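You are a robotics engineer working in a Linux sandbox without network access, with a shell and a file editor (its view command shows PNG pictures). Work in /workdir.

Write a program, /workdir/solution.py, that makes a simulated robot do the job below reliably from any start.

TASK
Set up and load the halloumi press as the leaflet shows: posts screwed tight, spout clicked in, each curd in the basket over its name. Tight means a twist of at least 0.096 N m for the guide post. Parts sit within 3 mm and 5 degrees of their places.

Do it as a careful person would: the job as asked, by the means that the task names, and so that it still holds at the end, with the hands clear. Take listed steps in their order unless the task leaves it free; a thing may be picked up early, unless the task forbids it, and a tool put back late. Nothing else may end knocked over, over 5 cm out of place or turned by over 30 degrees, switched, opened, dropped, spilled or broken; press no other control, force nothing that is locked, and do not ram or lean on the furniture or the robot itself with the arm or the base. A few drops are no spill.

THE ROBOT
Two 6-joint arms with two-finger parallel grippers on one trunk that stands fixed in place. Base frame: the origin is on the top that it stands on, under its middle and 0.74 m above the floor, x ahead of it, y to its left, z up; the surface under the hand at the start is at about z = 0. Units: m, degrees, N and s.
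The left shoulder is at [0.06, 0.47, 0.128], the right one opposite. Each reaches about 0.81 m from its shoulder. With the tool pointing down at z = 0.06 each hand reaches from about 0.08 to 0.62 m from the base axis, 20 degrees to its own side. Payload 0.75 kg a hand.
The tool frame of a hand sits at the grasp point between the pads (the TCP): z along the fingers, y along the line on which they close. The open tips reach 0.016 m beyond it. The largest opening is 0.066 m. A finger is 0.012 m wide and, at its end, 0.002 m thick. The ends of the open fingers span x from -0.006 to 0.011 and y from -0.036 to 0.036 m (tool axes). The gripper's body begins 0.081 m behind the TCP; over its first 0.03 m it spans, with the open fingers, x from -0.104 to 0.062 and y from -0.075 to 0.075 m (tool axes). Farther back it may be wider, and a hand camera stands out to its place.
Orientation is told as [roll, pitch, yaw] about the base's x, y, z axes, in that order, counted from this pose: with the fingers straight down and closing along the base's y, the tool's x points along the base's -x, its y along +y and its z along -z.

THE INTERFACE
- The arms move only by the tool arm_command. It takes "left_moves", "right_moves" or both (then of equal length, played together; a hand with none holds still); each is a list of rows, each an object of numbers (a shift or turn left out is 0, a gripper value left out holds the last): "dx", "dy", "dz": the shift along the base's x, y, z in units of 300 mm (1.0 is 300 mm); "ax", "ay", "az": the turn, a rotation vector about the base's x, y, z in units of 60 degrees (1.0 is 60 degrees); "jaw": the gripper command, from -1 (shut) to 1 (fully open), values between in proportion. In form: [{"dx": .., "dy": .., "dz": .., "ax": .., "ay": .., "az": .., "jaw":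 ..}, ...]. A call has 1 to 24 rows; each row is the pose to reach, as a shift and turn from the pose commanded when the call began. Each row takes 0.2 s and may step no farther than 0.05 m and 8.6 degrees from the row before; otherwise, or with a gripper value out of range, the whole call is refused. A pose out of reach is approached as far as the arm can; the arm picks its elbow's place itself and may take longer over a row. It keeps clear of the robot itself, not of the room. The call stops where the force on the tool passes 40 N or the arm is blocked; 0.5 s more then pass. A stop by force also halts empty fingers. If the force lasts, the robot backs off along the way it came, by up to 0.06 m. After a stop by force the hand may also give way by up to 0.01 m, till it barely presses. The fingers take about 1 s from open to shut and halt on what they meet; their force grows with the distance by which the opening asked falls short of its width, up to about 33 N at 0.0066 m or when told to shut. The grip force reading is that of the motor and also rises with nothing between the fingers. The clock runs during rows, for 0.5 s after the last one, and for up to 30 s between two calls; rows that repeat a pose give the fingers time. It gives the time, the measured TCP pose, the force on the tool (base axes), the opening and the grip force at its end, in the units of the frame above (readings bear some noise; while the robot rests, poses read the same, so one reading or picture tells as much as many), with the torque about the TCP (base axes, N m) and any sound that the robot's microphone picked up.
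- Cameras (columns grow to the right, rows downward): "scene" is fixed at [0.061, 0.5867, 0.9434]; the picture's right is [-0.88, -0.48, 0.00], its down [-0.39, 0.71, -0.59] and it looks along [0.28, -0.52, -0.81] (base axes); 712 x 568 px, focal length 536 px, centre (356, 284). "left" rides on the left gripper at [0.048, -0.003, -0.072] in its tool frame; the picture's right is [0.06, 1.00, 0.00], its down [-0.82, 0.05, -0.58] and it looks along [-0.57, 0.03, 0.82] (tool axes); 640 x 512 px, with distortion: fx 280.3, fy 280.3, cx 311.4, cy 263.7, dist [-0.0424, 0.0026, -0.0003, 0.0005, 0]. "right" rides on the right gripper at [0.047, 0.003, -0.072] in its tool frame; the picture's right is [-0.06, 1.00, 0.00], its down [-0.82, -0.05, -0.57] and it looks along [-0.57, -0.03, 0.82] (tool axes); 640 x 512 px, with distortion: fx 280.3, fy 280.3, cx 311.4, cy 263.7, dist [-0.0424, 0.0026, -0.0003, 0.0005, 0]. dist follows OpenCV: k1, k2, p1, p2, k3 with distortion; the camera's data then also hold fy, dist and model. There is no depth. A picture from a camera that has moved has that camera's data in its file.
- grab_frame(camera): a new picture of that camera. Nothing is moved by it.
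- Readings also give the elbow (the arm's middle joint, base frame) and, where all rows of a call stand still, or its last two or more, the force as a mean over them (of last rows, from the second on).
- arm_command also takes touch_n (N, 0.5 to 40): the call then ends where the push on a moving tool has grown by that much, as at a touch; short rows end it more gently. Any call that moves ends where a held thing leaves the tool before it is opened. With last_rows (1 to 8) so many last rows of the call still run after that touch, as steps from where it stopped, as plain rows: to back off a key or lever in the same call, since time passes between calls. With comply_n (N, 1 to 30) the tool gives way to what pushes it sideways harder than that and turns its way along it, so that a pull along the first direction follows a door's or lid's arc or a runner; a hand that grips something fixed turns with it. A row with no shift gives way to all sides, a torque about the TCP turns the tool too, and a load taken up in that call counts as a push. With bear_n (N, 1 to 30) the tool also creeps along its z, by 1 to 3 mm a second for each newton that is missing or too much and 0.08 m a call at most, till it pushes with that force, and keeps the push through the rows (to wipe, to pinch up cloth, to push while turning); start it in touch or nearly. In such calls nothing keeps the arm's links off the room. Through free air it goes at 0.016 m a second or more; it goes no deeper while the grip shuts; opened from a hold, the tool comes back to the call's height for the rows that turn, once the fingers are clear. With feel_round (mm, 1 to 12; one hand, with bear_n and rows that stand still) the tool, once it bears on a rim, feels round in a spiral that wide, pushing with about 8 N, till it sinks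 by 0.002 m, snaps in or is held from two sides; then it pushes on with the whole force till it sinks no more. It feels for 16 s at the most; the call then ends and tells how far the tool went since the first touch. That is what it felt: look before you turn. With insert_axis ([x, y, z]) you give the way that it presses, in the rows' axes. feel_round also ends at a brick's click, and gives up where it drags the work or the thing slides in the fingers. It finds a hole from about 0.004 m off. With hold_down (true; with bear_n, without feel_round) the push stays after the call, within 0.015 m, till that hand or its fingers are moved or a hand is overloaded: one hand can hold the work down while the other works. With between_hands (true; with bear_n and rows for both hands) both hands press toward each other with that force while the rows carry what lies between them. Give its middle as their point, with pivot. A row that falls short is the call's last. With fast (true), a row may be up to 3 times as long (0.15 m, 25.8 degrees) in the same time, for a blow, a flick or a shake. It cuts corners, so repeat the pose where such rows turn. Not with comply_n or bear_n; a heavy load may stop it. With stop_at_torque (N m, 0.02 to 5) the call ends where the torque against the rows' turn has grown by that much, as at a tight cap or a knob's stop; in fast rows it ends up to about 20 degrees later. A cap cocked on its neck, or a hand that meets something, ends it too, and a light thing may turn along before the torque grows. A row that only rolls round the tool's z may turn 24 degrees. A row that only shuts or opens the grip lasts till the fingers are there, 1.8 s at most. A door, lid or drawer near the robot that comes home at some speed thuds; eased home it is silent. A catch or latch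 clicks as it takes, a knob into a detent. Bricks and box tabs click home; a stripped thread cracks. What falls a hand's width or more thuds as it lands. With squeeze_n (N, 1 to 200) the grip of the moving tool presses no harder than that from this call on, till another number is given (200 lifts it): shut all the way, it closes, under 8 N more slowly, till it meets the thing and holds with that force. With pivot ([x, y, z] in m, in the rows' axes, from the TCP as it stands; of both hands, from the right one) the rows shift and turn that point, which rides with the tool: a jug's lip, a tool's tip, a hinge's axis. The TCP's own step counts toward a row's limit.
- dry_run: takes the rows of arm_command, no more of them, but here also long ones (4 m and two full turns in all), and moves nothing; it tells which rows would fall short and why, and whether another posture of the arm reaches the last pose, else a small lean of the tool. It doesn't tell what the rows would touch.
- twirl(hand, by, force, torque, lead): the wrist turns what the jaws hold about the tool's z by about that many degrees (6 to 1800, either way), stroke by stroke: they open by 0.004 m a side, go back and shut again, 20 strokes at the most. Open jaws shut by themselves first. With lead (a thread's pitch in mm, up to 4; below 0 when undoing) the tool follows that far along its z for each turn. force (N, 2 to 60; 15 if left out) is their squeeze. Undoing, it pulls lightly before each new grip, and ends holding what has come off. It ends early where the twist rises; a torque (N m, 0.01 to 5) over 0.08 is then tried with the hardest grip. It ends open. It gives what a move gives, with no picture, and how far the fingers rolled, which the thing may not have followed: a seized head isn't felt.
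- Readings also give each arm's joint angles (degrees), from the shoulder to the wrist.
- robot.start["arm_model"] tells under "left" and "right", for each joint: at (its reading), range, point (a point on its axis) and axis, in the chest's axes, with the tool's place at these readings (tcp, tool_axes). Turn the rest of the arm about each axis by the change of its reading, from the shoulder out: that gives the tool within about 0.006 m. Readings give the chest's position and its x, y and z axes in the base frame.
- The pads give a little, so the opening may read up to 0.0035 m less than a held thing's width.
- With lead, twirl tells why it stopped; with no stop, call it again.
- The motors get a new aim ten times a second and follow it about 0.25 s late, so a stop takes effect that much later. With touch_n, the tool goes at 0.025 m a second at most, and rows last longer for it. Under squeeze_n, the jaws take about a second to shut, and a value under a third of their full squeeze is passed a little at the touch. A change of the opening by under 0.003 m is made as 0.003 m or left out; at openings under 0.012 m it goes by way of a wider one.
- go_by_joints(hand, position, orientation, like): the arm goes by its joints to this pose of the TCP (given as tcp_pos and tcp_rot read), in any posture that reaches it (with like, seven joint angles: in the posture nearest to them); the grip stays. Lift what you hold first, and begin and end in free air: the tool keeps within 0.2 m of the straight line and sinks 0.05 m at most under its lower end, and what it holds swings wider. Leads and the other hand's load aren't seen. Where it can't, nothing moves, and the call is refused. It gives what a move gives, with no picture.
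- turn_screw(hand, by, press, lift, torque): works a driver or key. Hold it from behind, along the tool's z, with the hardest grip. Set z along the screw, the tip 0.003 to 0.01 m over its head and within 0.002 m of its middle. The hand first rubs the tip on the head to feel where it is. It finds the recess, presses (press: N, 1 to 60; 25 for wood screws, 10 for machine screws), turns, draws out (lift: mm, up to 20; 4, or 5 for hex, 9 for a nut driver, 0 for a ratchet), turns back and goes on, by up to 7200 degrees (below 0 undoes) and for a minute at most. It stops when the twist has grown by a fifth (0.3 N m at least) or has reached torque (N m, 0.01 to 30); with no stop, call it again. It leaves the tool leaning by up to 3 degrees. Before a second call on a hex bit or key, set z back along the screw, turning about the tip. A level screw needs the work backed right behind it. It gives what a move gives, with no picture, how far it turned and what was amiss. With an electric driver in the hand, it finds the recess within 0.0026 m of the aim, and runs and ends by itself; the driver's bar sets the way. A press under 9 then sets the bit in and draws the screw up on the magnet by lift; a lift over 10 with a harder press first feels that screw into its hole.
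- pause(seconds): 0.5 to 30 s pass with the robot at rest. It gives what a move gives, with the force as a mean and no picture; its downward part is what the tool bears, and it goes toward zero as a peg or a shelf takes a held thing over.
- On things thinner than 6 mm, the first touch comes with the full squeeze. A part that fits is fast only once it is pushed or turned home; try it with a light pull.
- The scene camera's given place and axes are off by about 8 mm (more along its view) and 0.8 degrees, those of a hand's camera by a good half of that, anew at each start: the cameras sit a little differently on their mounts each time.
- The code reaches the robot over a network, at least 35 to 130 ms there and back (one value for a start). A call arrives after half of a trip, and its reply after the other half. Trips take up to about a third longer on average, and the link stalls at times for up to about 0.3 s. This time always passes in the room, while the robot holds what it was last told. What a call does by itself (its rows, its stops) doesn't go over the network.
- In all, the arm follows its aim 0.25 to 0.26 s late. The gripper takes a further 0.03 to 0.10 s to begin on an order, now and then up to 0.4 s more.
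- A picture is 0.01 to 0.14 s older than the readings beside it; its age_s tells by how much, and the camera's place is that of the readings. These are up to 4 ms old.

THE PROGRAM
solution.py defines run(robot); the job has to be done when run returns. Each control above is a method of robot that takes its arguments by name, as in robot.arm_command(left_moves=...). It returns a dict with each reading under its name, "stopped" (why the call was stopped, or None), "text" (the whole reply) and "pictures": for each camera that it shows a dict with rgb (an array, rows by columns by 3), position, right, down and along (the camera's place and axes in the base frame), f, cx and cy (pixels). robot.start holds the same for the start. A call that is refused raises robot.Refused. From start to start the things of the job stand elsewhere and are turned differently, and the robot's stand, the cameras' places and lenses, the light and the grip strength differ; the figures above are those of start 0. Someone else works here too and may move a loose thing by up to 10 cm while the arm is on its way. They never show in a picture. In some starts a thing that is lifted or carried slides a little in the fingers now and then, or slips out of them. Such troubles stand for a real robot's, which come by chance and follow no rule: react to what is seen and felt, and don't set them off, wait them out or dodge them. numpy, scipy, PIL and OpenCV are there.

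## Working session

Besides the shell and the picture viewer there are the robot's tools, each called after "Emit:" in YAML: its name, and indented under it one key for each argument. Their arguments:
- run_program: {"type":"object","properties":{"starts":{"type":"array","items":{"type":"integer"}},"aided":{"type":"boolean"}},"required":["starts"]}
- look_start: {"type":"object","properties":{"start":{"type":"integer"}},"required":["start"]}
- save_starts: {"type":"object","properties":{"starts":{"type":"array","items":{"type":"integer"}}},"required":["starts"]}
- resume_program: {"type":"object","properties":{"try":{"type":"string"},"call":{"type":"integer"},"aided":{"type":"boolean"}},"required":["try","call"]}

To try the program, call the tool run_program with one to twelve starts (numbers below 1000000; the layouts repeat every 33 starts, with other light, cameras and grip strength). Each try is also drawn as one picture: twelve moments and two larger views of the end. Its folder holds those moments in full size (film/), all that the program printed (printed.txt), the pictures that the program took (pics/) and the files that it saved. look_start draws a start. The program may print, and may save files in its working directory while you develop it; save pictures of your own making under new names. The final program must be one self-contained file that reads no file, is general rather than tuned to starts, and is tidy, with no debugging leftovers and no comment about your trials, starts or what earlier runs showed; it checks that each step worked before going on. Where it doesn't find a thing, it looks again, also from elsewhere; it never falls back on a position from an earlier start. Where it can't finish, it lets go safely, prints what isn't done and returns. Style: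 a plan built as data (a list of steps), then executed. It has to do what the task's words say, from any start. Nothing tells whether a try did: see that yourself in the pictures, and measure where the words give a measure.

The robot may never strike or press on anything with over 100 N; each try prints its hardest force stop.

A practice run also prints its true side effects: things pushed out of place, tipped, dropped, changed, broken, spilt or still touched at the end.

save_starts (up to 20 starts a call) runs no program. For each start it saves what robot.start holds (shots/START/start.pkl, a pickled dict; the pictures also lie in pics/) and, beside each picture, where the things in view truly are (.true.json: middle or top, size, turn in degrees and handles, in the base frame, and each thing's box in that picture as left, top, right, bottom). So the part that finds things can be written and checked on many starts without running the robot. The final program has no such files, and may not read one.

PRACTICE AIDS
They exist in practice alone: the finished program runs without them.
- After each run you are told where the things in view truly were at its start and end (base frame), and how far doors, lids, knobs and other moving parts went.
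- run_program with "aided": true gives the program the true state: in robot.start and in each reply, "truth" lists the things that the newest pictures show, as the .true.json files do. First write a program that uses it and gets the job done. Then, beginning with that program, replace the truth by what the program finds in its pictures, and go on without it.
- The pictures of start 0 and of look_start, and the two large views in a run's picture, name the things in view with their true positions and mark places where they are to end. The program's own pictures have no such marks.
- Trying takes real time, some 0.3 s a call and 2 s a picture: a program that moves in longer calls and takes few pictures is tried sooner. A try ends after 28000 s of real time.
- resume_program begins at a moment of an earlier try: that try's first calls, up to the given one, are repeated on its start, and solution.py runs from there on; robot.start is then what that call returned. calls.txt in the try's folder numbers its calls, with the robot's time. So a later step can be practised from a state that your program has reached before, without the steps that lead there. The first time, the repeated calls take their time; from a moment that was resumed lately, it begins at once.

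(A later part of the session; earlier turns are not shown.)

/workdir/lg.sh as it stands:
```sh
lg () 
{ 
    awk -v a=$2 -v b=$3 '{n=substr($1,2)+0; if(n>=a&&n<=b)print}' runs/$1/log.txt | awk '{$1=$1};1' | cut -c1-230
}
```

Emit:
run_program:
  starts: [34,35,36,37,39,74,75,76,78,80,81]
  aided: true

```text
start 34: the program ran to its end; ended at 3661 s after 1236 calls; force stops 0; side effects: none; picture: runs/033_start34/film.png
truly, at the start (base frame, m): draining board middle [0.437, 0.057, 0.048], turned -87.0 degrees; whey cup middle [0.283, -0.1, 0.023], turned -100.0 degrees; rush basket middle [0.342, 0.306, 0.018], turned -139.0 degrees; plain curd middle [0.278, -0.189, 0.028], turned 23.0 degrees; curd follower middle [0.273, 0.394, 0.015], turned 154.0 degrees; rush basket middle [0.556, 0.487, 0.018], turned 112.0 degrees; mint curd middle [0.109, -0.135, 0.022], turned -20.0 degrees; curd follower middle [0.191, 0.302, 0.015], turned 118.0 degrees; rush basket middle [0.46, 0.319, 0.018], turned 70.0 degrees; plain curd middle [0.551, -0.199, 0.028], turned -87.0 degrees; curd follower middle [0.247, 0.496, 0.015], turned 71.0 degrees; rush basket middle [0.54, 0.295, 0.018], turned -90.0 degrees; chilli curd middle [0.713, -0.363, 0.022], turned -91.0 degrees; curd follower middle [0.663, 0.344, 0.015], turned 114.0 degrees; press beam middle [0.196, 0.036, 0.028], turned -93.0 degrees; press weight middle [0.274, -0.437, 0.015], turned 158.0 degrees
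truly, at the end (base frame, m): draining board middle [0.436, 0.059, 0.048], turned -86.0 degrees; whey cup middle [0.369, 0.055, 0.031], turned -38.0 degrees; rush basket middle [0.468, 0.16, 0.103], turned -40.0 degrees; plain curd middle [0.278, -0.189, 0.028], turned 23.0 degrees; curd follower middle [0.273, 0.394, 0.015], turned 154.0 degrees; rush basket middle [0.471, 0.261, 0.027], turned 112.0 degrees; mint curd middle [0.109, -0.135, 0.022], turned -20.0 degrees; curd follower middle [0.191, 0.302, 0.015], turned 118.0 degrees; rush basket middle [0.446, 0.326, 0.018], turned 67.0 degrees; plain curd middle [0.551, -0.199, 0.028], turned -87.0 degrees; curd follower middle [0.247, 0.496, 0.015], turned 71.0 degrees; rush basket middle [0.472, 0.094, 0.103], turned -73.0 degrees; chilli curd middle [0.713, -0.363, 0.022], turned -91.0 degrees; curd follower middle [0.663, 0.344, 0.015], turned 114.0 degrees; press beam middle [0.196, 0.036, 0.028], turned -93.0 degrees; press weight middle [0.274, -0.437, 0.015], turned 158.0 degrees
[81] DROP post [408.1 -29.2 161.7] lean 61
[82] TROUBLE step 0 the right arm was stopped: the held thing left the tool
[337] DROP post [ 418.7 -158.4  149.9] lean 30
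[338] TROUBLE step 1 the right arm was stopped: the held thing left the tool
[588] DROP cup [356.1  54.3 107.6] lean 0
[589] TROUBLE step 2 the left arm was stopped: the held thing left the tool
[705] DROP spout [376.5  79.6 201.9] lean 0
[706] TROUBLE step 3 the left arm was stopped: the held thing left the tool
[767]   FAILED make_room no hand can bring the spout to its place
[767] TROUBLE step 3 no hand can bring the spout to its place
[782]   FAILED make_room no hand can bring the spout to its place
[782] TROUBLE step 3 no hand can bring the spout to its place
[798]   FAILED make_room no hand can bring the spout to its place
[798] TROUBLE step 3 no hand can bring the spout to its place
[814]   FAILED make_room no hand can bring the spout to its place
[814] TROUBLE step 3 no hand can bring the spout to its place
[830]   FAILED make_room no hand can bring the spout to its place
[830] TROUBLE step 3 no hand can bring the spout to its place
[846]   FAILED make_room no hand can bring the spout to its place
[846] TROUBLE step 3 no hand can bring the spout to its place
[862]   FAILED make_room no hand can bring the spout to its place
[862] TROUBLE step 3 no hand can bring the spout to its place
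[878]   FAILED make_room no hand can bring the spout to its place
[878] TROUBLE step 3 no hand can bring the spout to its place
[894]   FAILED make_room no hand can bring the spout to its place
[894] TROUBLE step 3 no hand can bring the spout to its place
[894] GIVEN UP 3 no hand can bring the spout to its place
[910] DROP basket [438.2 160.5 138.4] lean 0
[911] TROUBLE step 4 the left arm was stopped: the held thing left the tool
[1143] DROP basket [527.8 287.  219.4] lean 1
[1144] TROUBLE step 5 the left arm was stopped: the held thing left the tool
[1233] DONE

start 35: the program ran to its end; ended at 5071 s after 1657 calls; force stops 0; side effects: none; picture: runs/033_start35/film.png
truly, at the start (base frame, m): draining board middle [0.412, 0.011, 0.048], turned -85.0 degrees; whey cup middle [0.096, 0.039, 0.023], turned -111.0 degrees; rush basket middle [0.418, 0.259, 0.018], turned -3.0 degrees; plain curd middle [0.479, -0.259, 0.028], turned 42.0 degrees; curd follower middle [0.063, 0.262, 0.015], turned -50.0 degrees; rush basket middle [0.214, 0.263, 0.018], turned -60.0 degrees; mint curd middle [0.379, -0.5, 0.022], turned -74.0 degrees; curd follower middle [0.325, 0.335, 0.015], turned -8.0 degrees; rush basket middle [0.284, 0.418, 0.018], turned -57.0 degrees; plain curd middle [0.623, -0.315, 0.022], turned -39.0 degrees; rush basket middle [0.737, 0.246, 0.018], turned -34.0 degrees; chilli curd middle [0.308, -0.293, 0.025], turned -120.0 degrees; curd follower middle [0.64, 0.267, 0.015], turned -33.0 degrees; press beam middle [0.225, -0.004, 0.028], turned -89.0 degrees; press weight middle [0.5, -0.405, 0.015], turned 101.0 degrees; press weight middle [0.256, -0.37, 0.015], turned -170.0 degrees
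truly, at the end (base frame, m): draining board middle [0.412, 0.011, 0.048], turned -85.0 degrees; whey cup middle [0.36, 0.002, 0.035], turned 112.0 degrees; rush basket middle [0.418, 0.259, 0.018], turned -3.0 degrees; plain curd middle [0.481, -0.258, 0.028], turned 41.0 degrees; curd follower middle [0.063, 0.262, 0.015], turned -50.0 degrees; rush basket middle [0.442, 0.113, 0.103], turned 152.0 degrees; mint curd middle [0.379, -0.5, 0.022], turned -74.0 degrees; curd follower middle [0.325, 0.335, 0.015], turned -8.0 degrees; rush basket middle [0.449, 0.049, 0.103], turned -173.0 degrees; plain curd middle [0.623, -0.315, 0.022], turned -39.0 degrees; curd follower middle [0.533, 0.438, 0.015], turned -85.0 degrees; rush basket middle [0.435, -0.012, 0.116], turned -95.0 degrees; chilli curd middle [0.308, -0.293, 0.025], turned -120.0 degrees; curd follower middle [0.64, 0.267, 0.015], turned -33.0 degrees; press beam middle [0.225, -0.004, 0.028], turned -89.0 degrees; press weight middle [0.5, -0.405, 0.015], turned 101.0 degrees
t down
[268]   FAILED set_down the post can't be set down
[268]   FAILED free_hands the post can't be set down
[268]   FAILED set_down the post can't be set down
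[268]   FAILED free_hands the post can't be set down
[287] DROP cup [333.6   8.5 130. ] lean 0
[288] TROUBLE step 2 the left arm was stopped: the held thing left the tool
[435] TROUBLE step 2 the right arm has no clear way
[449] TROUBLE step 2 the right arm has no clear way
[465] TROUBLE step 2 the right arm has no clear way
[481] TROUBLE step 2 the right arm has no clear way
[497] TROUBLE step 2 the right arm has no clear way
[513] TROUBLE step 2 the right arm has no clear way
[529] TROUBLE step 2 the right arm has no clear way
[545] TROUBLE step 2 the right arm has no clear way
[561] TROUBLE step 2 the right arm has no clear way
[561] GIVEN UP 2 the right arm has no clear way
[577] DROP spout [372.1  36.4 123.9] lean 0
[578] TROUBLE step 3 the left arm was stopped: the held thing left the tool
[816] TROUBLE step 3 the left arm was stopped: out of reach
[874] TROUBLE step 3 the right arm has no clear way
[887] TROUBLE step 3 the right arm has no clear way
[903] TROUBLE step 3 the right arm has no clear way
[919] TROUBLE step 3 the right arm has no clear way
[935] TROUBLE step 3 the right arm has no clear way
[951] TROUBLE step 3 the right arm has no clear way
[967] TROUBLE step 3 the right arm has no clear way
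[983] TROUBLE step 3 the right arm has no clear way
[983] GIVEN UP 3 the right arm has no clear way
[999] DROP basket [410.2 113.4 138.5] lean 0
[1000] TROUBLE step 4 the left arm was stopped: the held thing left the tool
[1259] DROP post [ 467.9 -199.3  219.3] lean 63
[1260] TROUBLE step 5 the right arm was stopped: the held thing left the tool
[1319] DROP post [ 299.8 -524.2  245.4] lean 29
[1320]   FAILED make_room the right arm was stopped: the held thing left the tool
[1320] TROUBLE step 6 the right arm was stopped: the held thing left the tool
[1411] TROUBLE step 6 the basket doesn't go down into its place
[1522] TROUBLE step 6 the basket doesn't go down into its place
[1615] TROUBLE step 6 the basket doesn't sit in its place
[1622]   FAILED locate_board no hand can get a look
[1629]   FAILED locate_board no hand can get a look
[1636]   FAILED locate_board no hand can get a look
[1643]   FAILED locate_board no hand can get a look
[1650]   FAILED locate_board no hand can get a look
[1657]   FAILED locate_board no hand can get a look
[1657] GIVEN UP 6 no hand can get a look
[1657] DONE

start 36: the program ran to its end; ended at 3890 s after 1249 calls; force stops 0; side effects: none; picture: runs/033_start36/film.png
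truly, at the start (base frame, m): draining board middle [0.428, -0.093, 0.048], turned -91.0 degrees; whey cup middle [0.241, -0.146, 0.023], turned -80.0 degrees; rush basket middle [0.225, 0.245, 0.018], turned 82.0 degrees; plain curd middle [0.539, -0.564, 0.022], turned -144.0 degrees; curd follower middle [0.531, 0.339, 0.015], turned -159.0 degrees; rush basket middle [0.341, 0.203, 0.018], turned 14.0 degrees; mint curd middle [0.421, -0.589, 0.022], turned 5.0 degrees; curd follower middle [0.432, 0.159, 0.015], turned -76.0 degrees; rush basket middle [0.676, 0.175, 0.018], turned -175.0 degrees; plain curd middle [0.149, -0.239, 0.022], turned 71.0 degrees; curd follower middle [0.32, 0.307, 0.015], turned -59.0 degrees; rush basket middle [0.547, 0.189, 0.018], turned 53.0 degrees; chilli curd middle [0.403, -0.427, 0.022], turned -103.0 degrees; curd follower middle [0.428, 0.289, 0.015], turned -112.0 degrees; press beam middle [0.142, -0.011, 0.028], turned 92.0 degrees; press weight middle [0.379, -0.519, 0.015], turned 9.0 degrees
truly, at the end (base frame, m): draining board middle [0.426, -0.099, 0.048], turned -92.0 degrees; whey cup middle [0.362, -0.097, 0.031], turned 99.0 degrees; rush basket middle [0.464, -0.199, 0.103], turned -24.0 degrees; plain curd middle [0.539, -0.564, 0.022], turned -144.0 degrees; rush basket middle [0.468, -0.002, 0.103], turned -22.0 degrees; mint curd middle [0.421, -0.589, 0.022], turned 5.0 degrees; curd follower middle [0.432, 0.159, 0.015], turned -76.0 degrees; rush basket middle [0.676, 0.175, 0.018], turned -175.0 degrees; plain curd middle [0.149, -0.239, 0.022], turned 71.0 degrees; rush basket middle [0.547, 0.189, 0.018], turned 53.0 degrees; chilli curd middle [0.403, -0.427, 0.022], turned -103.0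 degrees; curd follower middle [0.428, 0.289, 0.015], turned -112.0 degrees; press beam middle [0.142, -0.011, 0.028], turned 92.0 degrees; press weight middle [0.379, -0.519, 0.015], turned 9.0 degrees; press weight middle [0.225, -0.423, 0.015], turned 74.0 degrees; whey spout middle [0.364, -0.099, 0.038], turned -104.0 degrees
[80] DROP post [ 458.4 -356.5  124.1] lean 67
[81] TROUBLE step 1 the right arm was stopped: the held thing left the tool
[306] DROP cup [ 355.3 -100.    55.2] lean 0
[307] TROUBLE step 2 the right arm was stopped: the held thing left the tool
[410] DROP spout [ 384.8 -100.9  119.6] lean 0
[411] TROUBLE step 3 the right arm was stopped: the held thing left the tool
[996]   FAILED make_room no hand can bring the spout to its place
[996] TROUBLE step 3 no hand can bring the spout to its place
[1003]   FAILED make_room no hand can bring the spout to its place
[1003] TROUBLE step 3 no hand can bring the spout to its place
[1007]   FAILED make_room no hand can bring the spout to its place
[1007] TROUBLE step 3 no hand can bring the spout to its place
[1011]   FAILED make_room no hand can bring the spout to its place
[1011] TROUBLE step 3 no hand can bring the spout to its place
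[1015]   FAILED make_room no hand can bring the spout to its place
[1015] TROUBLE step 3 no hand can bring the spout to its place
[1019]   FAILED make_room no hand can bring the spout to its place
[1019] TROUBLE step 3 no hand can bring the spout to its place
[1023]   FAILED make_room no hand can bring the spout to its place
[1023] TROUBLE step 3 no hand can bring the spout to its place
[1027]   FAILED make_room no hand can bring the spout to its place
[1027] TROUBLE step 3 no hand can bring the spout to its place
[1031]   FAILED make_room no hand can bring the spout to its place
[1031] TROUBLE step 3 no hand can bring the spout to its place
[1031] GIVEN UP 3 no hand can bring the spout to its place
[1045] DROP basket [452.6  -8.  132.6] lean 0
[1046] TROUBLE step 4 the left arm was stopped: the held thing left the tool
[1157] DROP basket [ 444.9 -186.5  176.7] lean 0
[1158] TROUBLE step 7 the right arm was stopped: the held thing left the tool
[1246] DONE

start 37: the program ran to its end; ended at 3504 s after 1545 calls; force stops 0; side effects: none; picture: runs/033_start37/film.png
truly, at the start (base frame, m): draining board middle [0.447, 0.06, 0.048], turned -95.0 degrees; whey cup middle [0.287, -0.054, 0.023], turned -95.0 degrees; rush basket middle [0.109, 0.142, 0.018], turned -1.0 degrees; plain curd middle [0.449, -0.233, 0.026], turned 37.0 degrees; curd follower middle [0.089, 0.226, 0.015], turned 18.0 degrees; rush basket middle [0.353, 0.369, 0.018], turned -127.0 degrees; mint curd middle [0.106, -0.077, 0.022], turned -7.0 degrees; curd follower middle [0.324, 0.448, 0.015], turned -180.0 degrees; rush basket middle [0.673, 0.468, 0.018], turned -138.0 degrees; plain curd middle [0.284, -0.369, 0.022], turned -105.0 degrees; curd follower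 middle [0.23, 0.454, 0.015], turned -61.0 degrees; rush basket middle [0.639, 0.327, 0.018], turned -114.0 degrees; chilli curd middle [0.585, -0.355, 0.022], turned 74.0 degrees; curd follower middle [0.524, 0.332, 0.015], turned 146.0 degrees; press beam middle [0.215, 0.048, 0.028], turned -92.0 degrees; press weight middle [0.397, -0.432, 0.015], turned 64.0 degrees
truly, at the end (base frame, m): draining board middle [0.447, 0.059, 0.048], turned -95.0 degrees; whey cup middle [0.287, -0.054, 0.023], turned -95.0 degrees; rush basket middle [0.478, -0.043, 0.103], turned -36.0 degrees; plain curd middle [0.145, 0.128, 0.022], turned -95.0 degrees; curd follower middle [0.089, 0.226, 0.015], turned 18.0 degrees; rush basket middle [0.493, 0.154, 0.103], turned 129.0 degrees; mint curd middle [0.106, -0.077, 0.022], turned -7.0 degrees; curd follower middle [0.324, 0.448, 0.015], turned -180.0 degrees; rush basket middle [0.484, 0.023, 0.103], turned 142.0 degrees; plain curd middle [0.284, -0.369, 0.022], turned -105.0 degrees; curd follower middle [0.23, 0.454, 0.015], turned -61.0 degrees; rush basket middle [0.489, 0.089, 0.103], turned 180.0 degrees; chilli curd middle [0.585, -0.355, 0.022], turned 74.0 degrees; curd follower middle [0.524, 0.332, 0.015], turned 146.0 degrees; press beam middle [0.216, 0.048, 0.028], turned -92.0 degrees; press weight middle [0.397, -0.432, 0.015], turned 64.0 degrees
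[252] TROUBLE step 8 the right arm was stopped: stopped in row 4 (right hand): the held thing left the tool; the commanded pose is now the measured one
[322] DROP curd [209.9 -69.4  94.3] lean 4
[323] TROUBLE step 8 the right arm was stopped: the held thing left the tool
[523] TROUBLE step 8 the curd doesn't go down into its place
[653] TROUBLE step 8 the curd doesn't go down into its place
[785] TROUBLE step 8 the curd doesn't go down into its place
[836] TROUBLE step 4 the basket doesn't sit in its place
[980] TROUBLE step 8 the curd doesn't go down into its place
[1112] TROUBLE step 8 the curd doesn't go down into its place
[1249] TROUBLE step 8 the curd doesn't go down into its place
[1388] TROUBLE step 8 the curd doesn't go down into its place
[1529] TROUBLE step 8 the curd doesn't go down into its place
[1529] GIVEN UP 8 the curd doesn't go down into its place

start 39: the program ran to its end; ended at 4788 s after 2088 calls; force stops 0; side effects: none; picture: runs/033_start39/film.png
truly, at the start (base frame, m): draining board middle [0.42, 0.059, 0.048], turned -89.0 degrees; whey cup middle [0.329, -0.295, 0.023], turned 63.0 degrees; rush basket middle [0.466, 0.493, 0.018], turned -3.0 degrees; plain curd middle [0.339, -0.459, 0.022], turned 159.0 degrees; curd follower middle [0.319, 0.506, 0.015], turned -128.0 degrees; rush basket middle [0.31, 0.403, 0.018], turned -96.0 degrees; mint curd middle [0.219, 0.032, 0.022], turned -31.0 degrees; curd follower middle [0.168, 0.275, 0.015], turned -73.0 degrees; rush basket middle [0.248, 0.131, 0.018], turned -49.0 degrees; plain curd middle [0.47, -0.36, 0.022], turned 1.0 degrees; curd follower middle [0.389, 0.318, 0.015], turned -166.0 degrees; rush basket middle [0.631, 0.384, 0.018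], turned -73.0 degrees; chilli curd middle [0.528, -0.282, 0.022], turned -42.0 degrees; curd follower middle [0.252, 0.264, 0.015], turned -162.0 degrees; press beam middle [0.109, -0.029, 0.028], turned -84.0 degrees; press weight middle [0.265, -0.053, 0.015], turned -19.0 degrees
truly, at the end (base frame, m): draining board middle [0.42, 0.059, 0.048], turned -89.0 degrees; whey cup middle [0.329, -0.295, 0.023], turned 63.0 degrees; rush basket middle [0.46, 0.026, 0.103], turned -137.0 degrees; plain curd middle [0.459, 0.026, 0.111], turned -66.0 degrees; curd follower middle [0.319, 0.506, 0.015], turned -128.0 degrees; rush basket middle [0.458, 0.158, 0.103], turned 131.0 degrees; mint curd middle [0.459, 0.093, 0.111], turned 87.0 degrees; curd follower middle [0.168, 0.275, 0.015], turned -73.0 degrees; rush basket middle [0.461, -0.038, 0.103], turned -50.0 degrees; plain curd middle [0.458, 0.159, 0.111], turned 123.0 degrees; curd follower middle [0.389, 0.318, 0.015], turned -166.0 degrees; rush basket middle [0.458, 0.093, 0.103], turned -127.0 degrees; chilli curd middle [0.561, -0.296, 0.022], turned 178.0 degrees; curd follower middle [0.252, 0.264, 0.015], turned -162.0 degrees; press beam middle [0.109, -0.029, 0.028], turned -84.0 degrees; press weight middle [0.265, -0.053, 0.015], turned -19.0 degrees
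[279] TROUBLE step 8 the right arm was stopped: it is held up
[430] DROP curd [304.8  40.8 117.5] lean 8
[431] TROUBLE step 9 the left arm was stopped: the held thing left the tool
[712] DROP curd [ 500.6 -136.7  146.4] lean 7
[713] TROUBLE step 11 the right arm was stopped: the held thing left the tool
[883] TROUBLE step 11 the curd doesn't go down into its place
[1044] TROUBLE step 11 the curd doesn't go down into its place
[1185] TROUBLE step 11 the curd doesn't go down into its place
[1335] TROUBLE step 11 the curd doesn't go down into its place
[1478] TROUBLE step 11 the curd doesn't go down into its place
[1627] TROUBLE step 11 the curd doesn't go down into its place
[1776] TROUBLE step 11 the curd doesn't go down into its place
[1922] TROUBLE step 11 the curd doesn't go down into its place
[2071] TROUBLE step 11 the curd doesn't go down into its place
[2071] GIVEN UP 11 the curd doesn't go down into its place

start 74: the program ran to its end; ended at 6090 s after 2377 calls; force stops 0; side effects: none; picture: runs/033_start74/film.png
truly, at the start (base frame, m): draining board middle [0.441, 0.004, 0.048], turned -85.0 degrees; whey cup middle [0.285, -0.077, 0.023], turned -97.0 degrees; rush basket middle [0.338, 0.445, 0.018], turned 140.0 degrees; plain curd middle [0.491, -0.234, 0.028], turned -114.0 degrees; curd follower middle [0.493, 0.444, 0.015], turned -15.0 degrees; rush basket middle [0.078, 0.143, 0.018], turned 138.0 degrees; mint curd middle [0.323, -0.46, 0.022], turned 76.0 degrees; curd follower middle [0.307, 0.337, 0.015], turned 132.0 degrees; rush basket middle [0.688, 0.358, 0.018], turned -86.0 degrees; plain curd middle [0.369, -0.367, 0.022], turned 102.0 degrees; curd follower middle [0.252, 0.19, 0.015], turned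 114.0 degrees; rush basket middle [0.544, 0.279, 0.018], turned -159.0 degrees; chilli curd middle [0.466, -0.495, 0.022], turned 5.0 degrees; curd follower middle [0.42, 0.28, 0.015], turned -34.0 degrees; press beam middle [0.174, -0.039, 0.028], turned -95.0 degrees; press weight middle [0.586, -0.388, 0.015], turned 5.0 degrees
truly, at the end (base frame, m): draining board middle [0.443, 0.006, 0.048], turned -86.0 degrees; whey cup middle [0.378, 0.001, 0.031], turned -108.0 degrees; rush basket middle [0.476, 0.108, 0.103], turned -22.0 degrees; plain curd middle [0.474, 0.108, 0.111], turned 100.0 degrees; curd follower middle [0.48, 0.041, 0.148], turned -175.0 degrees; rush basket middle [0.48, 0.041, 0.103], turned -83.0 degrees; mint curd middle [0.48, 0.041, 0.111], turned 49.0 degrees; curd follower middle [0.488, -0.09, 0.148], turned 46.0 degrees; rush basket middle [0.485, -0.025, 0.103], turned -142.0 degrees; plain curd middle [0.485, -0.023, 0.111], turned 15.0 degrees; curd follower middle [0.484, -0.025, 0.148], turned 73.0 degrees; rush basket middle [0.487, -0.089, 0.103], turned -128.0 degrees; chilli curd middle [0.487, -0.09, 0.111], turned 113.0 degrees; curd follower middle [0.476, 0.107, 0.148], turned 14.0 degrees; press beam middle [0.483, 0.008, 0.19], turned -86.0 degrees; press weight middle [0.479, 0.074, 0.194], turned -16.0 degrees
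[388] TROUBLE step 1 the right arm was stopped: stopped in row 9 (right hand): the held thing left the tool; the commanded pose is now the measured one
[751] TROUBLE step 3 the spout isn't where it was
[844] TROUBLE step 3 the spout doesn't click in
[916] TROUBLE step 3 the spout doesn't click in
[988] TROUBLE step 3 the spout doesn't click in
[1066] TROUBLE step 3 the spout doesn't click in
[1145] TROUBLE step 3 the spout doesn't click in
[1430] TROUBLE step 8 the right arm was stopped: stopped in row 5 (right hand): the held thing left the tool; the commanded pose is now the measured one
[2270] DONE

start 75: the program ran to its end; ended at 4035 s after 1649 calls; force stops 0; side effects: none; picture: runs/033_start75/film.png
truly, at the start (base frame, m): draining board middle [0.472, -0.051, 0.048], turned -89.0 degrees; whey cup middle [0.312, -0.131, 0.023], turned -92.0 degrees; rush basket middle [0.155, 0.201, 0.018], turned 82.0 degrees; plain curd middle [0.469, -0.575, 0.022], turned -151.0 degrees; curd follower middle [0.367, 0.343, 0.015], turned 136.0 degrees; rush basket middle [0.221, 0.336, 0.018], turned 34.0 degrees; mint curd middle [0.171, -0.304, 0.022], turned -136.0 degrees; curd follower middle [0.128, 0.028, 0.015], turned -160.0 degrees; rush basket middle [0.537, 0.204, 0.018], turned -145.0 degrees; plain curd middle [0.326, -0.325, 0.028], turned -64.0 degrees; curd follower middle [0.438, 0.224, 0.015], turned 122.0 degrees; rush basket middle [0.322, 0.239, 0.018], turned -121.0 degrees; chilli curd middle [0.218, -0.422, 0.022], turned -111.0 degrees; curd follower middle [0.613, 0.335, 0.015], turned -122.0 degrees; press beam middle [0.228, -0.052, 0.028], turned -91.0 degrees; press weight middle [0.271, -0.538, 0.015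], turned 158.0 degrees
truly, at the end (base frame, m): draining board middle [0.475, -0.053, 0.048], turned -88.0 degrees; whey cup middle [0.41, -0.055, 0.031], turned -91.0 degrees; rush basket middle [0.51, 0.047, 0.103], turned 69.0 degrees; plain curd middle [0.511, 0.048, 0.111], turned -179.0 degrees; curd follower middle [0.518, -0.15, 0.148], turned -14.0 degrees; rush basket middle [0.513, -0.018, 0.103], turned 96.0 degrees; mint curd middle [0.513, -0.019, 0.111], turned -45.0 degrees; curd follower middle [0.51, 0.047, 0.148], turned 127.0 degrees; rush basket middle [0.518, -0.15, 0.103], turned -9.0 degrees; plain curd middle [0.517, -0.085, 0.111], turned -139.0 degrees; curd follower middle [0.514, -0.018, 0.148], turned 169.0 degrees; rush basket middle [0.516, -0.084, 0.103], turned -44.0 degrees; chilli curd middle [0.519, -0.15, 0.111], turned 40.0 degrees; curd follower middle [0.517, -0.085, 0.148], turned 75.0 degrees; press beam middle [0.516, -0.051, 0.19], turned -88.0 degrees; press weight middle [0.519, -0.117, 0.194], turned 129.0 degrees
[931] TROUBLE step 10 the curd doesn't sit in its place
[1552] DONE

start 76: the program ran to its end; ended at 4140 s after 1639 calls; force stops 0; side effects: none; picture: runs/033_start76/film.png
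truly, at the start (base frame, m): draining board middle [0.424, -0.049, 0.048], turned -90.0 degrees; whey cup middle [0.269, -0.096, 0.023], turned -83.0 degrees; rush basket middle [0.488, 0.284, 0.018], turned -156.0 degrees; plain curd middle [0.572, -0.446, 0.022], turned 74.0 degrees; curd follower middle [0.212, 0.304, 0.015], turned -54.0 degrees; rush basket middle [0.157, 0.173, 0.018], turned 74.0 degrees; mint curd middle [0.53, -0.335, 0.025], turned 143.0 degrees; curd follower middle [0.33, 0.325, 0.015], turned 136.0 degrees; rush basket middle [0.252, 0.087, 0.018], turned 167.0 degrees; plain curd middle [0.336, -0.306, 0.028], turned -108.0 degrees; curd follower middle [0.409, 0.185, 0.015], turned -87.0 degrees; rush basket middle [0.464, 0.378, 0.018], turned 146.0 degrees; chilli curd middle [0.295, -0.497, 0.022], turned 118.0 degrees; curd follower middle [0.609, 0.405, 0.015], turned -30.0 degrees; press beam middle [0.145, -0.117, 0.028], turned 93.0 degrees; press weight middle [0.222, -0.387, 0.015], turned 86.0 degrees
truly, at the end (base frame, m): draining board middle [0.421, -0.055, 0.048], turned -91.0 degrees; whey cup middle [0.355, -0.055, 0.031], turned -99.0 degrees; rush basket middle [0.459, -0.155, 0.103], turned 39.0 degrees; plain curd middle [0.46, -0.088, 0.111], turned -166.0 degrees; curd follower middle [0.46, -0.089, 0.148], turned 150.0 degrees; rush basket middle [0.459, -0.088, 0.103], turned 146.0 degrees; press beam middle [0.462, -0.056, 0.19], turned 89.0 degrees; whey spout middle [0.385, -0.055, 0.074], turned -91.0 degrees; guide post middle [0.459, -0.213, 0.148], turned -70.0 degrees; guide post middle [0.463, 0.101, 0.148], turned -164.0 degrees; curd slate middle [0.396, -0.283, 0.003], turned -91.0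 degrees
[1429] TROUBLE step 18 the weight isn't where it was
[1530] DONE

start 78: the program ran to its end; ended at 1029 s after 308 calls; force stops 0; side effects: none; picture: runs/033_start78/film.png
truly, at the start (base frame, m): draining board middle [0.428, -0.004, 0.048], turned -90.0 degrees; whey cup middle [0.221, -0.147, 0.023], turned -37.0 degrees; rush basket middle [0.222, 0.086, 0.018], turned -144.0 degrees; plain curd middle [0.477, -0.301, 0.022], turned 156.0 degrees; curd follower middle [0.447, 0.271, 0.015], turned 88.0 degrees; rush basket middle [0.182, 0.218, 0.018], turned 105.0 degrees; mint curd middle [0.297, -0.39, 0.022], turned -164.0 degrees; curd follower middle [0.311, 0.449, 0.015], turned -30.0 degrees; rush basket middle [0.355, 0.302, 0.018], turned 179.0 degrees; plain curd middle [0.31, -0.518, 0.022], turned -109.0 degrees; curd follower middle [0.266, 0.168, 0.015], turned 95.0 degrees; rush basket middle [0.534, 0.472, 0.018], turned -88.0 degrees; chilli curd middle [0.294, -0.317, 0.022], turned 178.0 degrees; curd follower middle [0.533, 0.384, 0.015], turned -4.0 degrees; press beam middle [0.098, -0.024, 0.028], turned 96.0 degrees; press weight middle [0.486, -0.55, 0.015], turned 48.0 degrees
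truly, at the end (base frame, m): draining board middle [0.428, -0.004, 0.048], turned -90.0 degrees; whey cup middle [0.221, -0.147, 0.023], turned -37.0 degrees; rush basket middle [0.222, 0.086, 0.018], turned -144.0 degrees; plain curd middle [0.477, -0.301, 0.022], turned 156.0 degrees; curd follower middle [0.447, 0.271, 0.015], turned 88.0 degrees; rush basket middle [0.182, 0.218, 0.018], turned 105.0 degrees; mint curd middle [0.297, -0.39, 0.022], turned -164.0 degrees; curd follower middle [0.311, 0.449, 0.015], turned -30.0 degrees; rush basket middle [0.355, 0.302, 0.018], turned 179.0 degrees; plain curd middle [0.31, -0.518, 0.022], turned -109.0 degrees; curd follower middle [0.266, 0.168, 0.015], turned 95.0 degrees; rush basket middle [0.534, 0.472, 0.018], turned -88.0 degrees; chilli curd middle [0.294, -0.317, 0.022], turned 178.0 degrees; curd follower middle [0.533, 0.384, 0.015], turned -4.0 degrees; press beam middle [0.098, -0.024, 0.028], turned 96.0 degrees; press weight middle [0.486, -0.55, 0.015], turned 48.0 degrees
[171] TROUBLE step 0 the post isn't where it was
[226]   FAILED make_room no hand can bring the post to its place
[226] TROUBLE step 0 no hand can bring the post to its place
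[236]   FAILED make_room no hand can bring the post to its place
[236] TROUBLE step 0 no hand can bring the post to its place
[246]   FAILED make_room no hand can bring the post to its place
[246] TROUBLE step 0 no hand can bring the post to its place
[256]   FAILED make_room no hand can bring the post to its place
[256] TROUBLE step 0 no hand can bring the post to its place
[266]   FAILED make_room no hand can bring the post to its place
[266] TROUBLE step 0 no hand can bring the post to its place
[276]   FAILED make_room no hand can bring the post to its place
[276] TROUBLE step 0 no hand can bring the post to its place
[286]   FAILED make_room no hand can bring the post to its place
[286] TROUBLE step 0 no hand can bring the post to its place
[296]   FAILED make_room no hand can bring the post to its place
[296] TROUBLE step 0 no hand can bring the post to its place
[306]   FAILED make_room no hand can bring the post to its place
[306] TROUBLE step 0 no hand can bring the post to its place
[306] GIVEN UP 0 no hand can bring the post to its place

start 80: the program ran to its end; ended at 4984 s after 1946 calls; force stops 1, the hardest at 40 N; side effects: none; picture: runs/033_start80/film.png
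truly, at the start (base frame, m): draining board middle [0.427, -0.045, 0.048], turned -86.0 degrees; whey cup middle [0.229, 0.031, 0.023], turned -156.0 degrees; rush basket middle [0.324, 0.346, 0.018], turned 23.0 degrees; plain curd middle [0.715, -0.453, 0.022], turned -32.0 degrees; curd follower middle [0.146, 0.199, 0.015], turned 178.0 degrees; rush basket middle [0.269, 0.122, 0.018], turned 86.0 degrees; mint curd middle [0.318, -0.39, 0.022], turned 132.0 degrees; curd follower middle [0.36, 0.245, 0.015], turned 19.0 degrees; rush basket middle [0.487, 0.212, 0.018], turned -113.0 degrees; plain curd middle [0.642, -0.373, 0.022], turned 11.0 degrees; curd follower middle [0.62, 0.305, 0.015], turned 124.0 degrees; rush basket middle [0.639, 0.188, 0.018], turned 66.0 degrees; chilli curd middle [0.579, -0.451, 0.022], turned -52.0 degrees; curd follower middle [0.572, 0.416, 0.015], turned -90.0 degrees; press beam middle [0.118, -0.042, 0.028], turned -81.0 degrees; press weight middle [0.573, -0.575, 0.015], turned 172.0 degrees
truly, at the end (base frame, m): draining board middle [0.426, -0.044, 0.048], turned -87.0 degrees; whey cup middle [0.361, -0.047, 0.031], turned 101.0 degrees; rush basket middle [0.464, -0.01, 0.103], turned -63.0 degrees; plain curd middle [0.467, -0.075, 0.111], turned 2.0 degrees; curd follower middle [0.46, 0.058, 0.148], turned 166.0 degrees; rush basket middle [0.459, 0.056, 0.103], turned 106.0 degrees; mint curd middle [0.464, -0.01, 0.111], turned -150.0 degrees; curd follower middle [0.47, -0.141, 0.148], turned 98.0 degrees; rush basket middle [0.466, -0.075, 0.103], turned -110.0 degrees; plain curd middle [0.46, 0.057, 0.111], turned 15.0 degrees; curd follower middle [0.463, -0.009, 0.148], turned 128.0 degrees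; rush basket middle [0.471, -0.141, 0.103], turned 100.0 degrees; chilli curd middle [0.471, -0.14, 0.111], turned -49.0 degrees; curd follower middle [0.466, -0.075, 0.148], turned -87.0 degrees; press beam middle [0.465, -0.041, 0.19], turned -87.0 degrees; press weight middle [0.461, 0.024, 0.194], turned 160.0 degrees
[399] TROUBLE step 2 the cup isn't where it was
[574] TROUBLE step 3 the spout doesn't click in
[671] TROUBLE step 3 the left arm was stopped: stopped in row 5 (left hand): the force on the tool passed its limit at 40 N (the readings are from after the stop); the commanded pose is now the measured one
[1351] TROUBLE step 12 the follower doesn't sit in its place
[1814] DONE

start 81: the program ran to its end; ended at 3670 s after 1487 calls; force stops 0; side effects: none; picture: runs/033_start81/film.png
truly, at the start (base frame, m): draining board middle [0.421, -0.05, 0.048], turned -90.0 degrees; whey cup middle [0.229, -0.098, 0.023], turned 18.0 degrees; rush basket middle [0.256, 0.048, 0.018], turned -171.0 degrees; plain curd middle [0.54, -0.29, 0.028], turned -111.0 degrees; curd follower middle [0.567, 0.414, 0.015], turned -5.0 degrees; rush basket middle [0.373, 0.356, 0.018], turned -102.0 degrees; mint curd middle [0.366, -0.512, 0.022], turned -123.0 degrees; curd follower middle [0.66, 0.229, 0.015], turned 8.0 degrees; rush basket middle [0.448, 0.191, 0.018], turned 29.0 degrees; plain curd middle [0.566, -0.398, 0.022], turned 155.0 degrees; curd follower middle [0.176, 0.25, 0.015], turned 120.0 degrees; rush basket middle [0.552, 0.233, 0.018], turned -112.0 degrees; chilli curd middle [0.608, -0.485, 0.022], turned 11.0 degrees; curd follower middle [0.355, 0.243, 0.015], turned 87.0 degrees; press beam middle [0.125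, -0.088, 0.028], turned -85.0 degrees; press weight middle [0.347, -0.437, 0.015], turned 179.0 degrees
truly, at the end (base frame, m): draining board middle [0.422, -0.052, 0.048], turned -90.0 degrees; whey cup middle [0.357, -0.051, 0.031], turned 4.0 degrees; rush basket middle [0.461, 0.047, 0.103], turned -129.0 degrees; plain curd middle [0.462, 0.047, 0.111], turned -141.0 degrees; curd follower middle [0.462, 0.048, 0.148], turned -154.0 degrees; rush basket middle [0.461, -0.019, 0.103], turned 124.0 degrees; mint curd middle [0.462, -0.019, 0.111], turned 27.0 degrees; curd follower middle [0.461, -0.152, 0.148], turned 83.0 degrees; rush basket middle [0.462, -0.151, 0.103], turned 104.0 degrees; plain curd middle [0.461, -0.083, 0.111], turned -89.0 degrees; curd follower middle [0.461, -0.084, 0.148], turned -179.0 degrees; rush basket middle [0.461, -0.083, 0.103], turned -96.0 degrees; chilli curd middle [0.461, -0.152, 0.111], turned -95.0 degrees; curd follower middle [0.46, -0.019, 0.148], turned 163.0 degrees; press beam middle [0.463, -0.05, 0.19], turned -90.0 degrees; press weight middle [0.463, 0.016, 0.194], turned 150.0 degrees
[1396] DONE
```

```bash
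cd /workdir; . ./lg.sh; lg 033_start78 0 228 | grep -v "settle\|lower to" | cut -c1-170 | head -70
```

```text
[57] calibrated 0.17
[119] {99: 'plain', 33: 'mint', -99: 'chilli', -33: 'plain'} [('plain', False), ('plain', False), ('mint', False), ('chilli', False)]
[119] === STEP 0 post
[119] SAVED
[119] post [ 671.6 -277.3 10.4] right tilt 33/60 pinch [ 0. 0. 45.] cost 9.6 -> [460.9 157.7 86. ] final
[125] sight post found 0.99 moved [ 0.4 0.1 0.1 0. -0. -0.2]
[125] merit 1.04
[127] sight post found 0.97 moved [-0.3 -0.1 -0.4 0. -0. 0. ]
[127] merit 0.96
[130] grip w 16.6 f 33.1 F [ 4.3 1.3 -0.3] M [-0.05, 0.06, -0.03]
[132] fit_in_hand post found 0.95 moved [ 0.2 0.3 0.3 0.2 -0.3 0.3]
[137] fit_in_hand post found 0.95 moved [-0.3 -0.3 0. 0.1 -0.3 0.2]
[137] aim board found 0.90 moved [ 2.3 0.1 -0.3 -0. -0. -0. ]
[152] fit_in_hand post found 0.94 moved [-0.1 0.1 0.1 0.1 -0.3 0.1]
[152] aim board found 0.81 moved [ 2.5 0.2 0. 0. -0. -0.1]
[171] sight post found 0.18 moved [ 0.3 -0.1 -0.5 0. 0. -0. ]
[171] merit 0.16
[171] TROUBLE step 0 the post isn't where it was
[171] -- free_hands
[174] -- locate_board
[187] locate_board board found 0.85 moved [-2.3 -1.9 -3.3 0. 0.2 -0.1]
[187] locate_board board found 0.87 moved [ 0.6 0. -3.3 -0. 0.2 -0. ]
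[187] -- find_again post
[206] stray post reach 0.20 merit 0.62 [528.8 123.8 9.5] lean 84
[226] stray post reach 0.10 merit 0.71 [529.6 127.1 10.3] lean 95
[226] -- make_room post
[226] FAILED make_room no hand can bring the post to its place
[226] TROUBLE step 0 no hand can bring the post to its place
[226] -- free_hands
[226] -- locate_board
```

```bash
cd /workdir && . ./lg.sh; lg 033_start74 751 1230 | grep -v "merit\|sight\|locate_board\|stray" | cut -c1-200 | head -75
```

```text
[751] TROUBLE step 3 the spout isn't where it was
[751] -- free_hands
[766] -- find_again spout
[803] spout [238.2 256. 8.6] left tilt 24/24 pinch [12. 0. 13.] cost 6.6 -> [431. 4.7 66.5] final
[810] settle [ 0. -1. 0.3] -> [-0.1 0.6 0.2 0.2 -0.3 0.1] in 1
[814] settle [-0.5 0.2 -2.1] -> [-0.7 -0.5 -0.1 -0.4 -0.2 -0.3] in 2
[815] grip w 23.0 f 32.1 F [ 0. -1.1 0. ] M [0.11, 0.05, 0.03]
[817] fit_in_hand spout found 0.95 moved [-0.8 0.4 -0.1 -0. -0.1 -0. ]
[821] fit_in_hand spout found 0.93 moved [-0.1 0.1 -0.3 -0.1 -0.1 -0.1]
[821] aim board found 0.97 moved [-0.2 0.8 0.5 -0.1 -0.1 0. ]
[826] settle [ 0.9 1.3 -10.4] -> [-0.1 0.2 0.5 -0.2 0. -0. ] in 5
[829] lower to 10: 9.9 lateral [-0.7 0.3 0.5 -0.6 0.7 -0.5] z [-1.3 -0.4 2.1] rot [-0.4 0.1 0. ] w 23.0 f 31.7 F [ 1.7 -1.5 -1.6] M [0.06, 0.1, 0.01]
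[830] settle [ 0.9 -0.5 -0.4] -> [ 0.1 -0.2 -0.1 -0.2 0.3 -0.3] in 1
[835] lower to 0: 3.9 lateral [-0. -0.4 -0.6 1.4 0.2 -0.9 -0.6 2.7 -0.2 2.7] z [-2.7 -2.6 -2.8 -4.2 -5.9] rot [-0. 0.1 0.3] w 23.0 f 32.3 F [ 4.6 -7.1 4.8] M [0.09, 0.13, -0.06]
[836] press -10 [-0.1 0. 0.1 -0. -0. 0.3] w 23.0 f 32.1 F [ 3.6 -6.7 8.4] M [0.05, 0.11, 0.0]
[837] press -15 [-0.1 -0. 0.1 -0.1 -0.1 0.1] w 23.0 f 32.0 F [-3.3 5. 8.1] M [-0.02, -0.07, 0.04]
[838] press -20 [-0. -0.1 0.2 -0. 0.1 0.2] w 23.0 f 31.6 F [-0.7 2.1 11. ] M [-0.17, -0.13, -0.01]
[839] press -25 [-0.1 -0. 0.2 -0.1 -0.2 0.1] w 23.0 f 32.2 F [-3.3 5.2 14.3] M [-0.22, -0.21, -0.03]
[840] press -30 [-0.1 -0.1 0.4 -0. 0.1 0.1] w 23.0 f 32.0 F [-4.2 6.8 16.1] M [-0.18, -0.36, -0.06]
[841] press -35 [ 0.1 -0.3 0.9 0. -0.1 -0.1] w 23.0 f 31.7 F [ 2.4 -4.4 24.6] M [-0.1, -0.03, -0.01]
[842] press -40 [ 0.1 -0.2 1. -0.3 -0. -0.1] w 23.0 f 32.2 F [ 0.2 -0.4 25.1] M [-0.01, -0.39, -0.03]
[843] press -45 [ 0. -0.5 1.4 0.2 -0.3 -0.1] w 23.0 f 32.0 F [-1.2 1.4 25.9] M [-0.27, -0.1, -0.15]
[844] press -50 [-0.2 -0.2 2.5 -0.7 0. 0. ] w 23.0 f 32.4 F [-1. 1.5 31. ] M [-0.02, -0.44, 0.04]
[844] TROUBLE step 3 the spout doesn't click in
[844] -- free_hands
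[844] -- set_down spout
[849] fit_in_hand spout found 0.96 moved [ 1.1 0.2 -1.7 -0.5 -0.4 -1. ]
[850] settle [ -0. -1.2 -13.1] -> [ 0.6 -0.7 -0.9 -0. 0. -0.1] in 1
[852] lower to 0: 0.4 lateral [-0.2 0.1 -0.4 -0.5] z [-0.4 -0.4] rot [-0.5 0.3 -0.3] w 23.0 f 32.0 F [ 0.3 -0.3 -1.2] M [0.07, -0.02, -0.01]
[868] spout [238.8 255.8 7.7] left tilt 24/24 pinch [12. 0. 13.] cost 6.6 -> [431.2 4.7 66.5] final
[878] settle [ 0.6 -0.4 -0.4] -> [ 0.6 -0.4 -0.4 0.1 -0.1 -0.1] in 0
[880] settle [-0.2 -0.7 -0.9] -> [-0.2 -0.7 -0.9 -0.1 -0. -0.1] in 0
[881] grip w 23.0 f 31.9 F [ 1.4 -0.4 0. ] M [0.11, 0.05, -0.04]
[883] fit_in_hand spout found 0.94 moved [ 0.2 0.6 0.2 -0. -0.1 -0.1]
[887] fit_in_hand spout found 0.92 moved [-0.3 -0. -0.2 0. -0.1 -0.3]
[887] aim board found 0.97 moved [-0.1 0.6 0.4 -0.1 -0.1 0.1]
[891] settle [ 0.9 -0.8 -10.6] -> [ 0.2 0.1 -0.6 -0.2 -0.3 -0.1] in 4
[897] lower to 10: 9.1 lateral [-0.2 0.7 -0.1 0.6 -0.1 0.3 -0.1 -0.1 -0.5 1.3 0.3 1.9] z [-1.6 0.1 -1.4 -1.9 -3.3 -3.6] rot [-0.1 -0.2 -0.1] w 23.0 f 32.0 F [-0.4 0.1 -0.7] M [0.09, 0.1, -0.03]
[899] settle [-0.1 1.9 0.4] -> [-0.3 -0.3 -0.2 -0.7 -0.2 -0.4] in 2
[907] lower to 0: 4.0 lateral [-0.6 2.2 -1.1 2.1 -0.9 1. -0.5 0.7 -0.5 1.9 -0.5 2.1 0. 1.4 0. 2.9] z [-0.4 -1.5 -1.3 -2.5 -2.5 -2.7 -4.2 -6. ] rot [0.4 0.2 0.1] w 23.0 f 31.8 F [-0.2 1.2 0.4] M [-0.02
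[908] press -10 [ 0.3 0.2 0. 0. -0.1 0.1] w 22.8 f 32.1 F [-1.6 2.8 4.6] M [-0.08, -0.16, -0.06]
[909] press -15 [ 0.2 0.2 0.1 0.2 0. -0. ] w 22.8 f 31.9 F [-4.2 8. 5.2] M [-0.16, -0.23, 0.0]
[910] press -20 [ 0.2 0.4 0.1 -0.3 -0. -0. ] w 22.8 f 32.0 F [-0.2 -2.1 13.5] M [0.1, -0.16, -0.01]
[911] press -25 [ 0.1 0.4 0.2 -0.1 -0. -0.1] w 22.8 f 31.9 F [-0.8 0.6 16.4] M [0.03, 0.05, 0.04]
[912] press -30 [ 0.1 0.4 0.3 0.2 -0.1 -0. ] w 22.8 f 32.2 F [ 1. -1.2 19.6] M [0.02, -0.03, 0.07]
[913] press -35 [ 0.6 0.1 0.5 -0.3 0.2 -0. ] w 23.0 f 31.7 F [ 1.3 -3.1 21.9] M [0.01, -0.22, -0.07]
[914] press -40 [ 0.5 -0.1 0.8 0.1 -0.2 -0.1] w 23.0 f 31.7 F [-1.3 2.5 25.7] M [-0.08, -0.07, -0.16]
[915] press -45 [ 0.3 0.3 3.1 -0.4 0.2 -0.1] w 23.0 f 31.5 F [ 4. -7.3 29.9] M [-0.02, -0.18, -0.1]
[916] press -50 [ 0.2 0.1 3.4 0.1 -0.4 -0. ] w 23.0 f 31.9 F [ 1.7 -3.1 30.5] M [-0.13, -0.1, -0.04]
[916] TROUBLE step 3 the spout doesn't click in
[916] -- free_hands
[916] -- set_down spout
[921] fit_in_hand spout found 0.93 moved [ 0.2 0.2 -0.4 0.2 4.1 -0.5]
[922] settle [ -0.2 0.2 -12.5] -> [ 0.9 -0.2 0.7 -0.2 -0.1 0.5] in 1
[924] lower to 0: 0.2 lateral [0.5 0.2 0.4 0.4] z [-0.7 -0.2] rot [-0.2 -0. -0.1] w 22.8 f 32.1 F [-0.9 -1.2 -2.5] M [-0.08, -0.06, 0.03]
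[939] spout [238.7 254.9 7.7] left tilt 24/24 pinch [12. 0. 13.] cost 6.6 -> [431.1 4.8 66.5] final
[950] settle [-0.5 -1.5 0.5] -> [-0.1 0.4 -0.6 0.5 -0. -0.1] in 1
[955] settle [-1.2 -0.6 -1.8] -> [-0. -0.3 -0.1 -0.2 -0.1 -0.2] in 3
[956] grip w 23.0 f 32.0 F [ 1.5 -1.4 0.2] M [0.1, 0.03, -0.04]
[958] fit_in_hand spout found 0.95 moved [-0.6 0.6 -0.3 -0.1 -0.1 0.1]
[961] fit_in_hand spout found 0.93 moved [ 0. 0.1 0.1 -0.1 -0.1 -0.1]
[961] aim board found 0.95 moved [ 0.1 0.6 0.3 -0.1 -0.1 0. ]
[963] settle [ 2.4 0.9 -12. ] -> [-0.2 -0. 0.1 -0.4 0.2 0. ] in 2
[971] lower to 10: 7.9 lateral [-0.9 1.1 0.1 0.2 0. 1.5 1. 0.1 -0.2 0.3 -0.6 0.3 -0.7 1.6 -0.5 -0. ] z [-0.6 -0.2 -0.7 1.4 1.7 -1. -1.7 -0.4] rot [-0.6 0.2 -0.2] w 23.0 f 32.6 F [-3.5 6.9 -1.7] M [-0.
[973] settle [-0.7 -0.1 1.6] -> [ 0.3 0.3 0.6 -0.6 0. 0. ] in 2
[979] lower to 0: 4.1 lateral [ 0.3 0. -0.2 1.4 -0.4 0.8 -0. 0.6 0.4 2.7 -0.1 2.7] z [-3.3 -3.3 -3.6 -3.3 -3.9 -6.1] rot [ 0. 0.5 -0.3] w 23.0 f 32.1 F [ 1.5 -3.6 2. ] M [0.04, 0.08, 0.03]
[980] press -10 [-0. 0. 0.1 0.1 0. -0.1] w 23.0 f 31.7 F [-2.8 8.5 2.6] M [-0.07, -0.1, -0.11]
[981] press -15 [-0.1 -0. 0.1 -0.1 -0.1 0.1] w 23.0 f 32.3 F [-2.9 7.2 7.1] M [-0.12, -0.15, -0.06]
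[982] press -20 [-0. 0. 0.2 0. -0. 0. ] w 23.0 f 32.4 F [ 0.1 -0.8 11. ] M [-0.01, 0.08, -0.04]
[983] press -25 [-0.1 -0. 0.2 -0.1 -0.1 -0.1] w 23.0 f 31.9 F [ 1.5 -3.8 16. ] M [-0.06, -0.07, 0.01]
[984] press -30 [-0.1 -0.1 0.4 0. 0. -0.2] w 23.0 f 32.3 F [-4.2 5.8 16.8] M [-0.15, -0.43, -0.13]
[985] press -35 [-0.2 0. 0.8 0.3 -0.2 -0.3] w 23.0 f 32.2 F [ 0.1 -0.9 21.4] M [-0.22, -0.09, -0.04]
[986] press -40 [-0.2 0.1 1.1 -0.4 0.2 -0.2] w 23.0 f 32.0 F [ 4.1 -7.1 26.9] M [-0.06, -0.11, -0.08]
[987] press -45 [-0.2 -0.1 1.4 0.2 -0.3 -0.3] w 23.0 f 32.0 F [-5.4 7.8 25. ] M [-0.31, -0.17, -0.03]
[988] press -50 [-0.1 -0.1 1.6 0. 0. -0.4] w 23.0 f 31.8 F [-2.9 3.9 27.9] M [-0.09, -0.34, 0.06]
```

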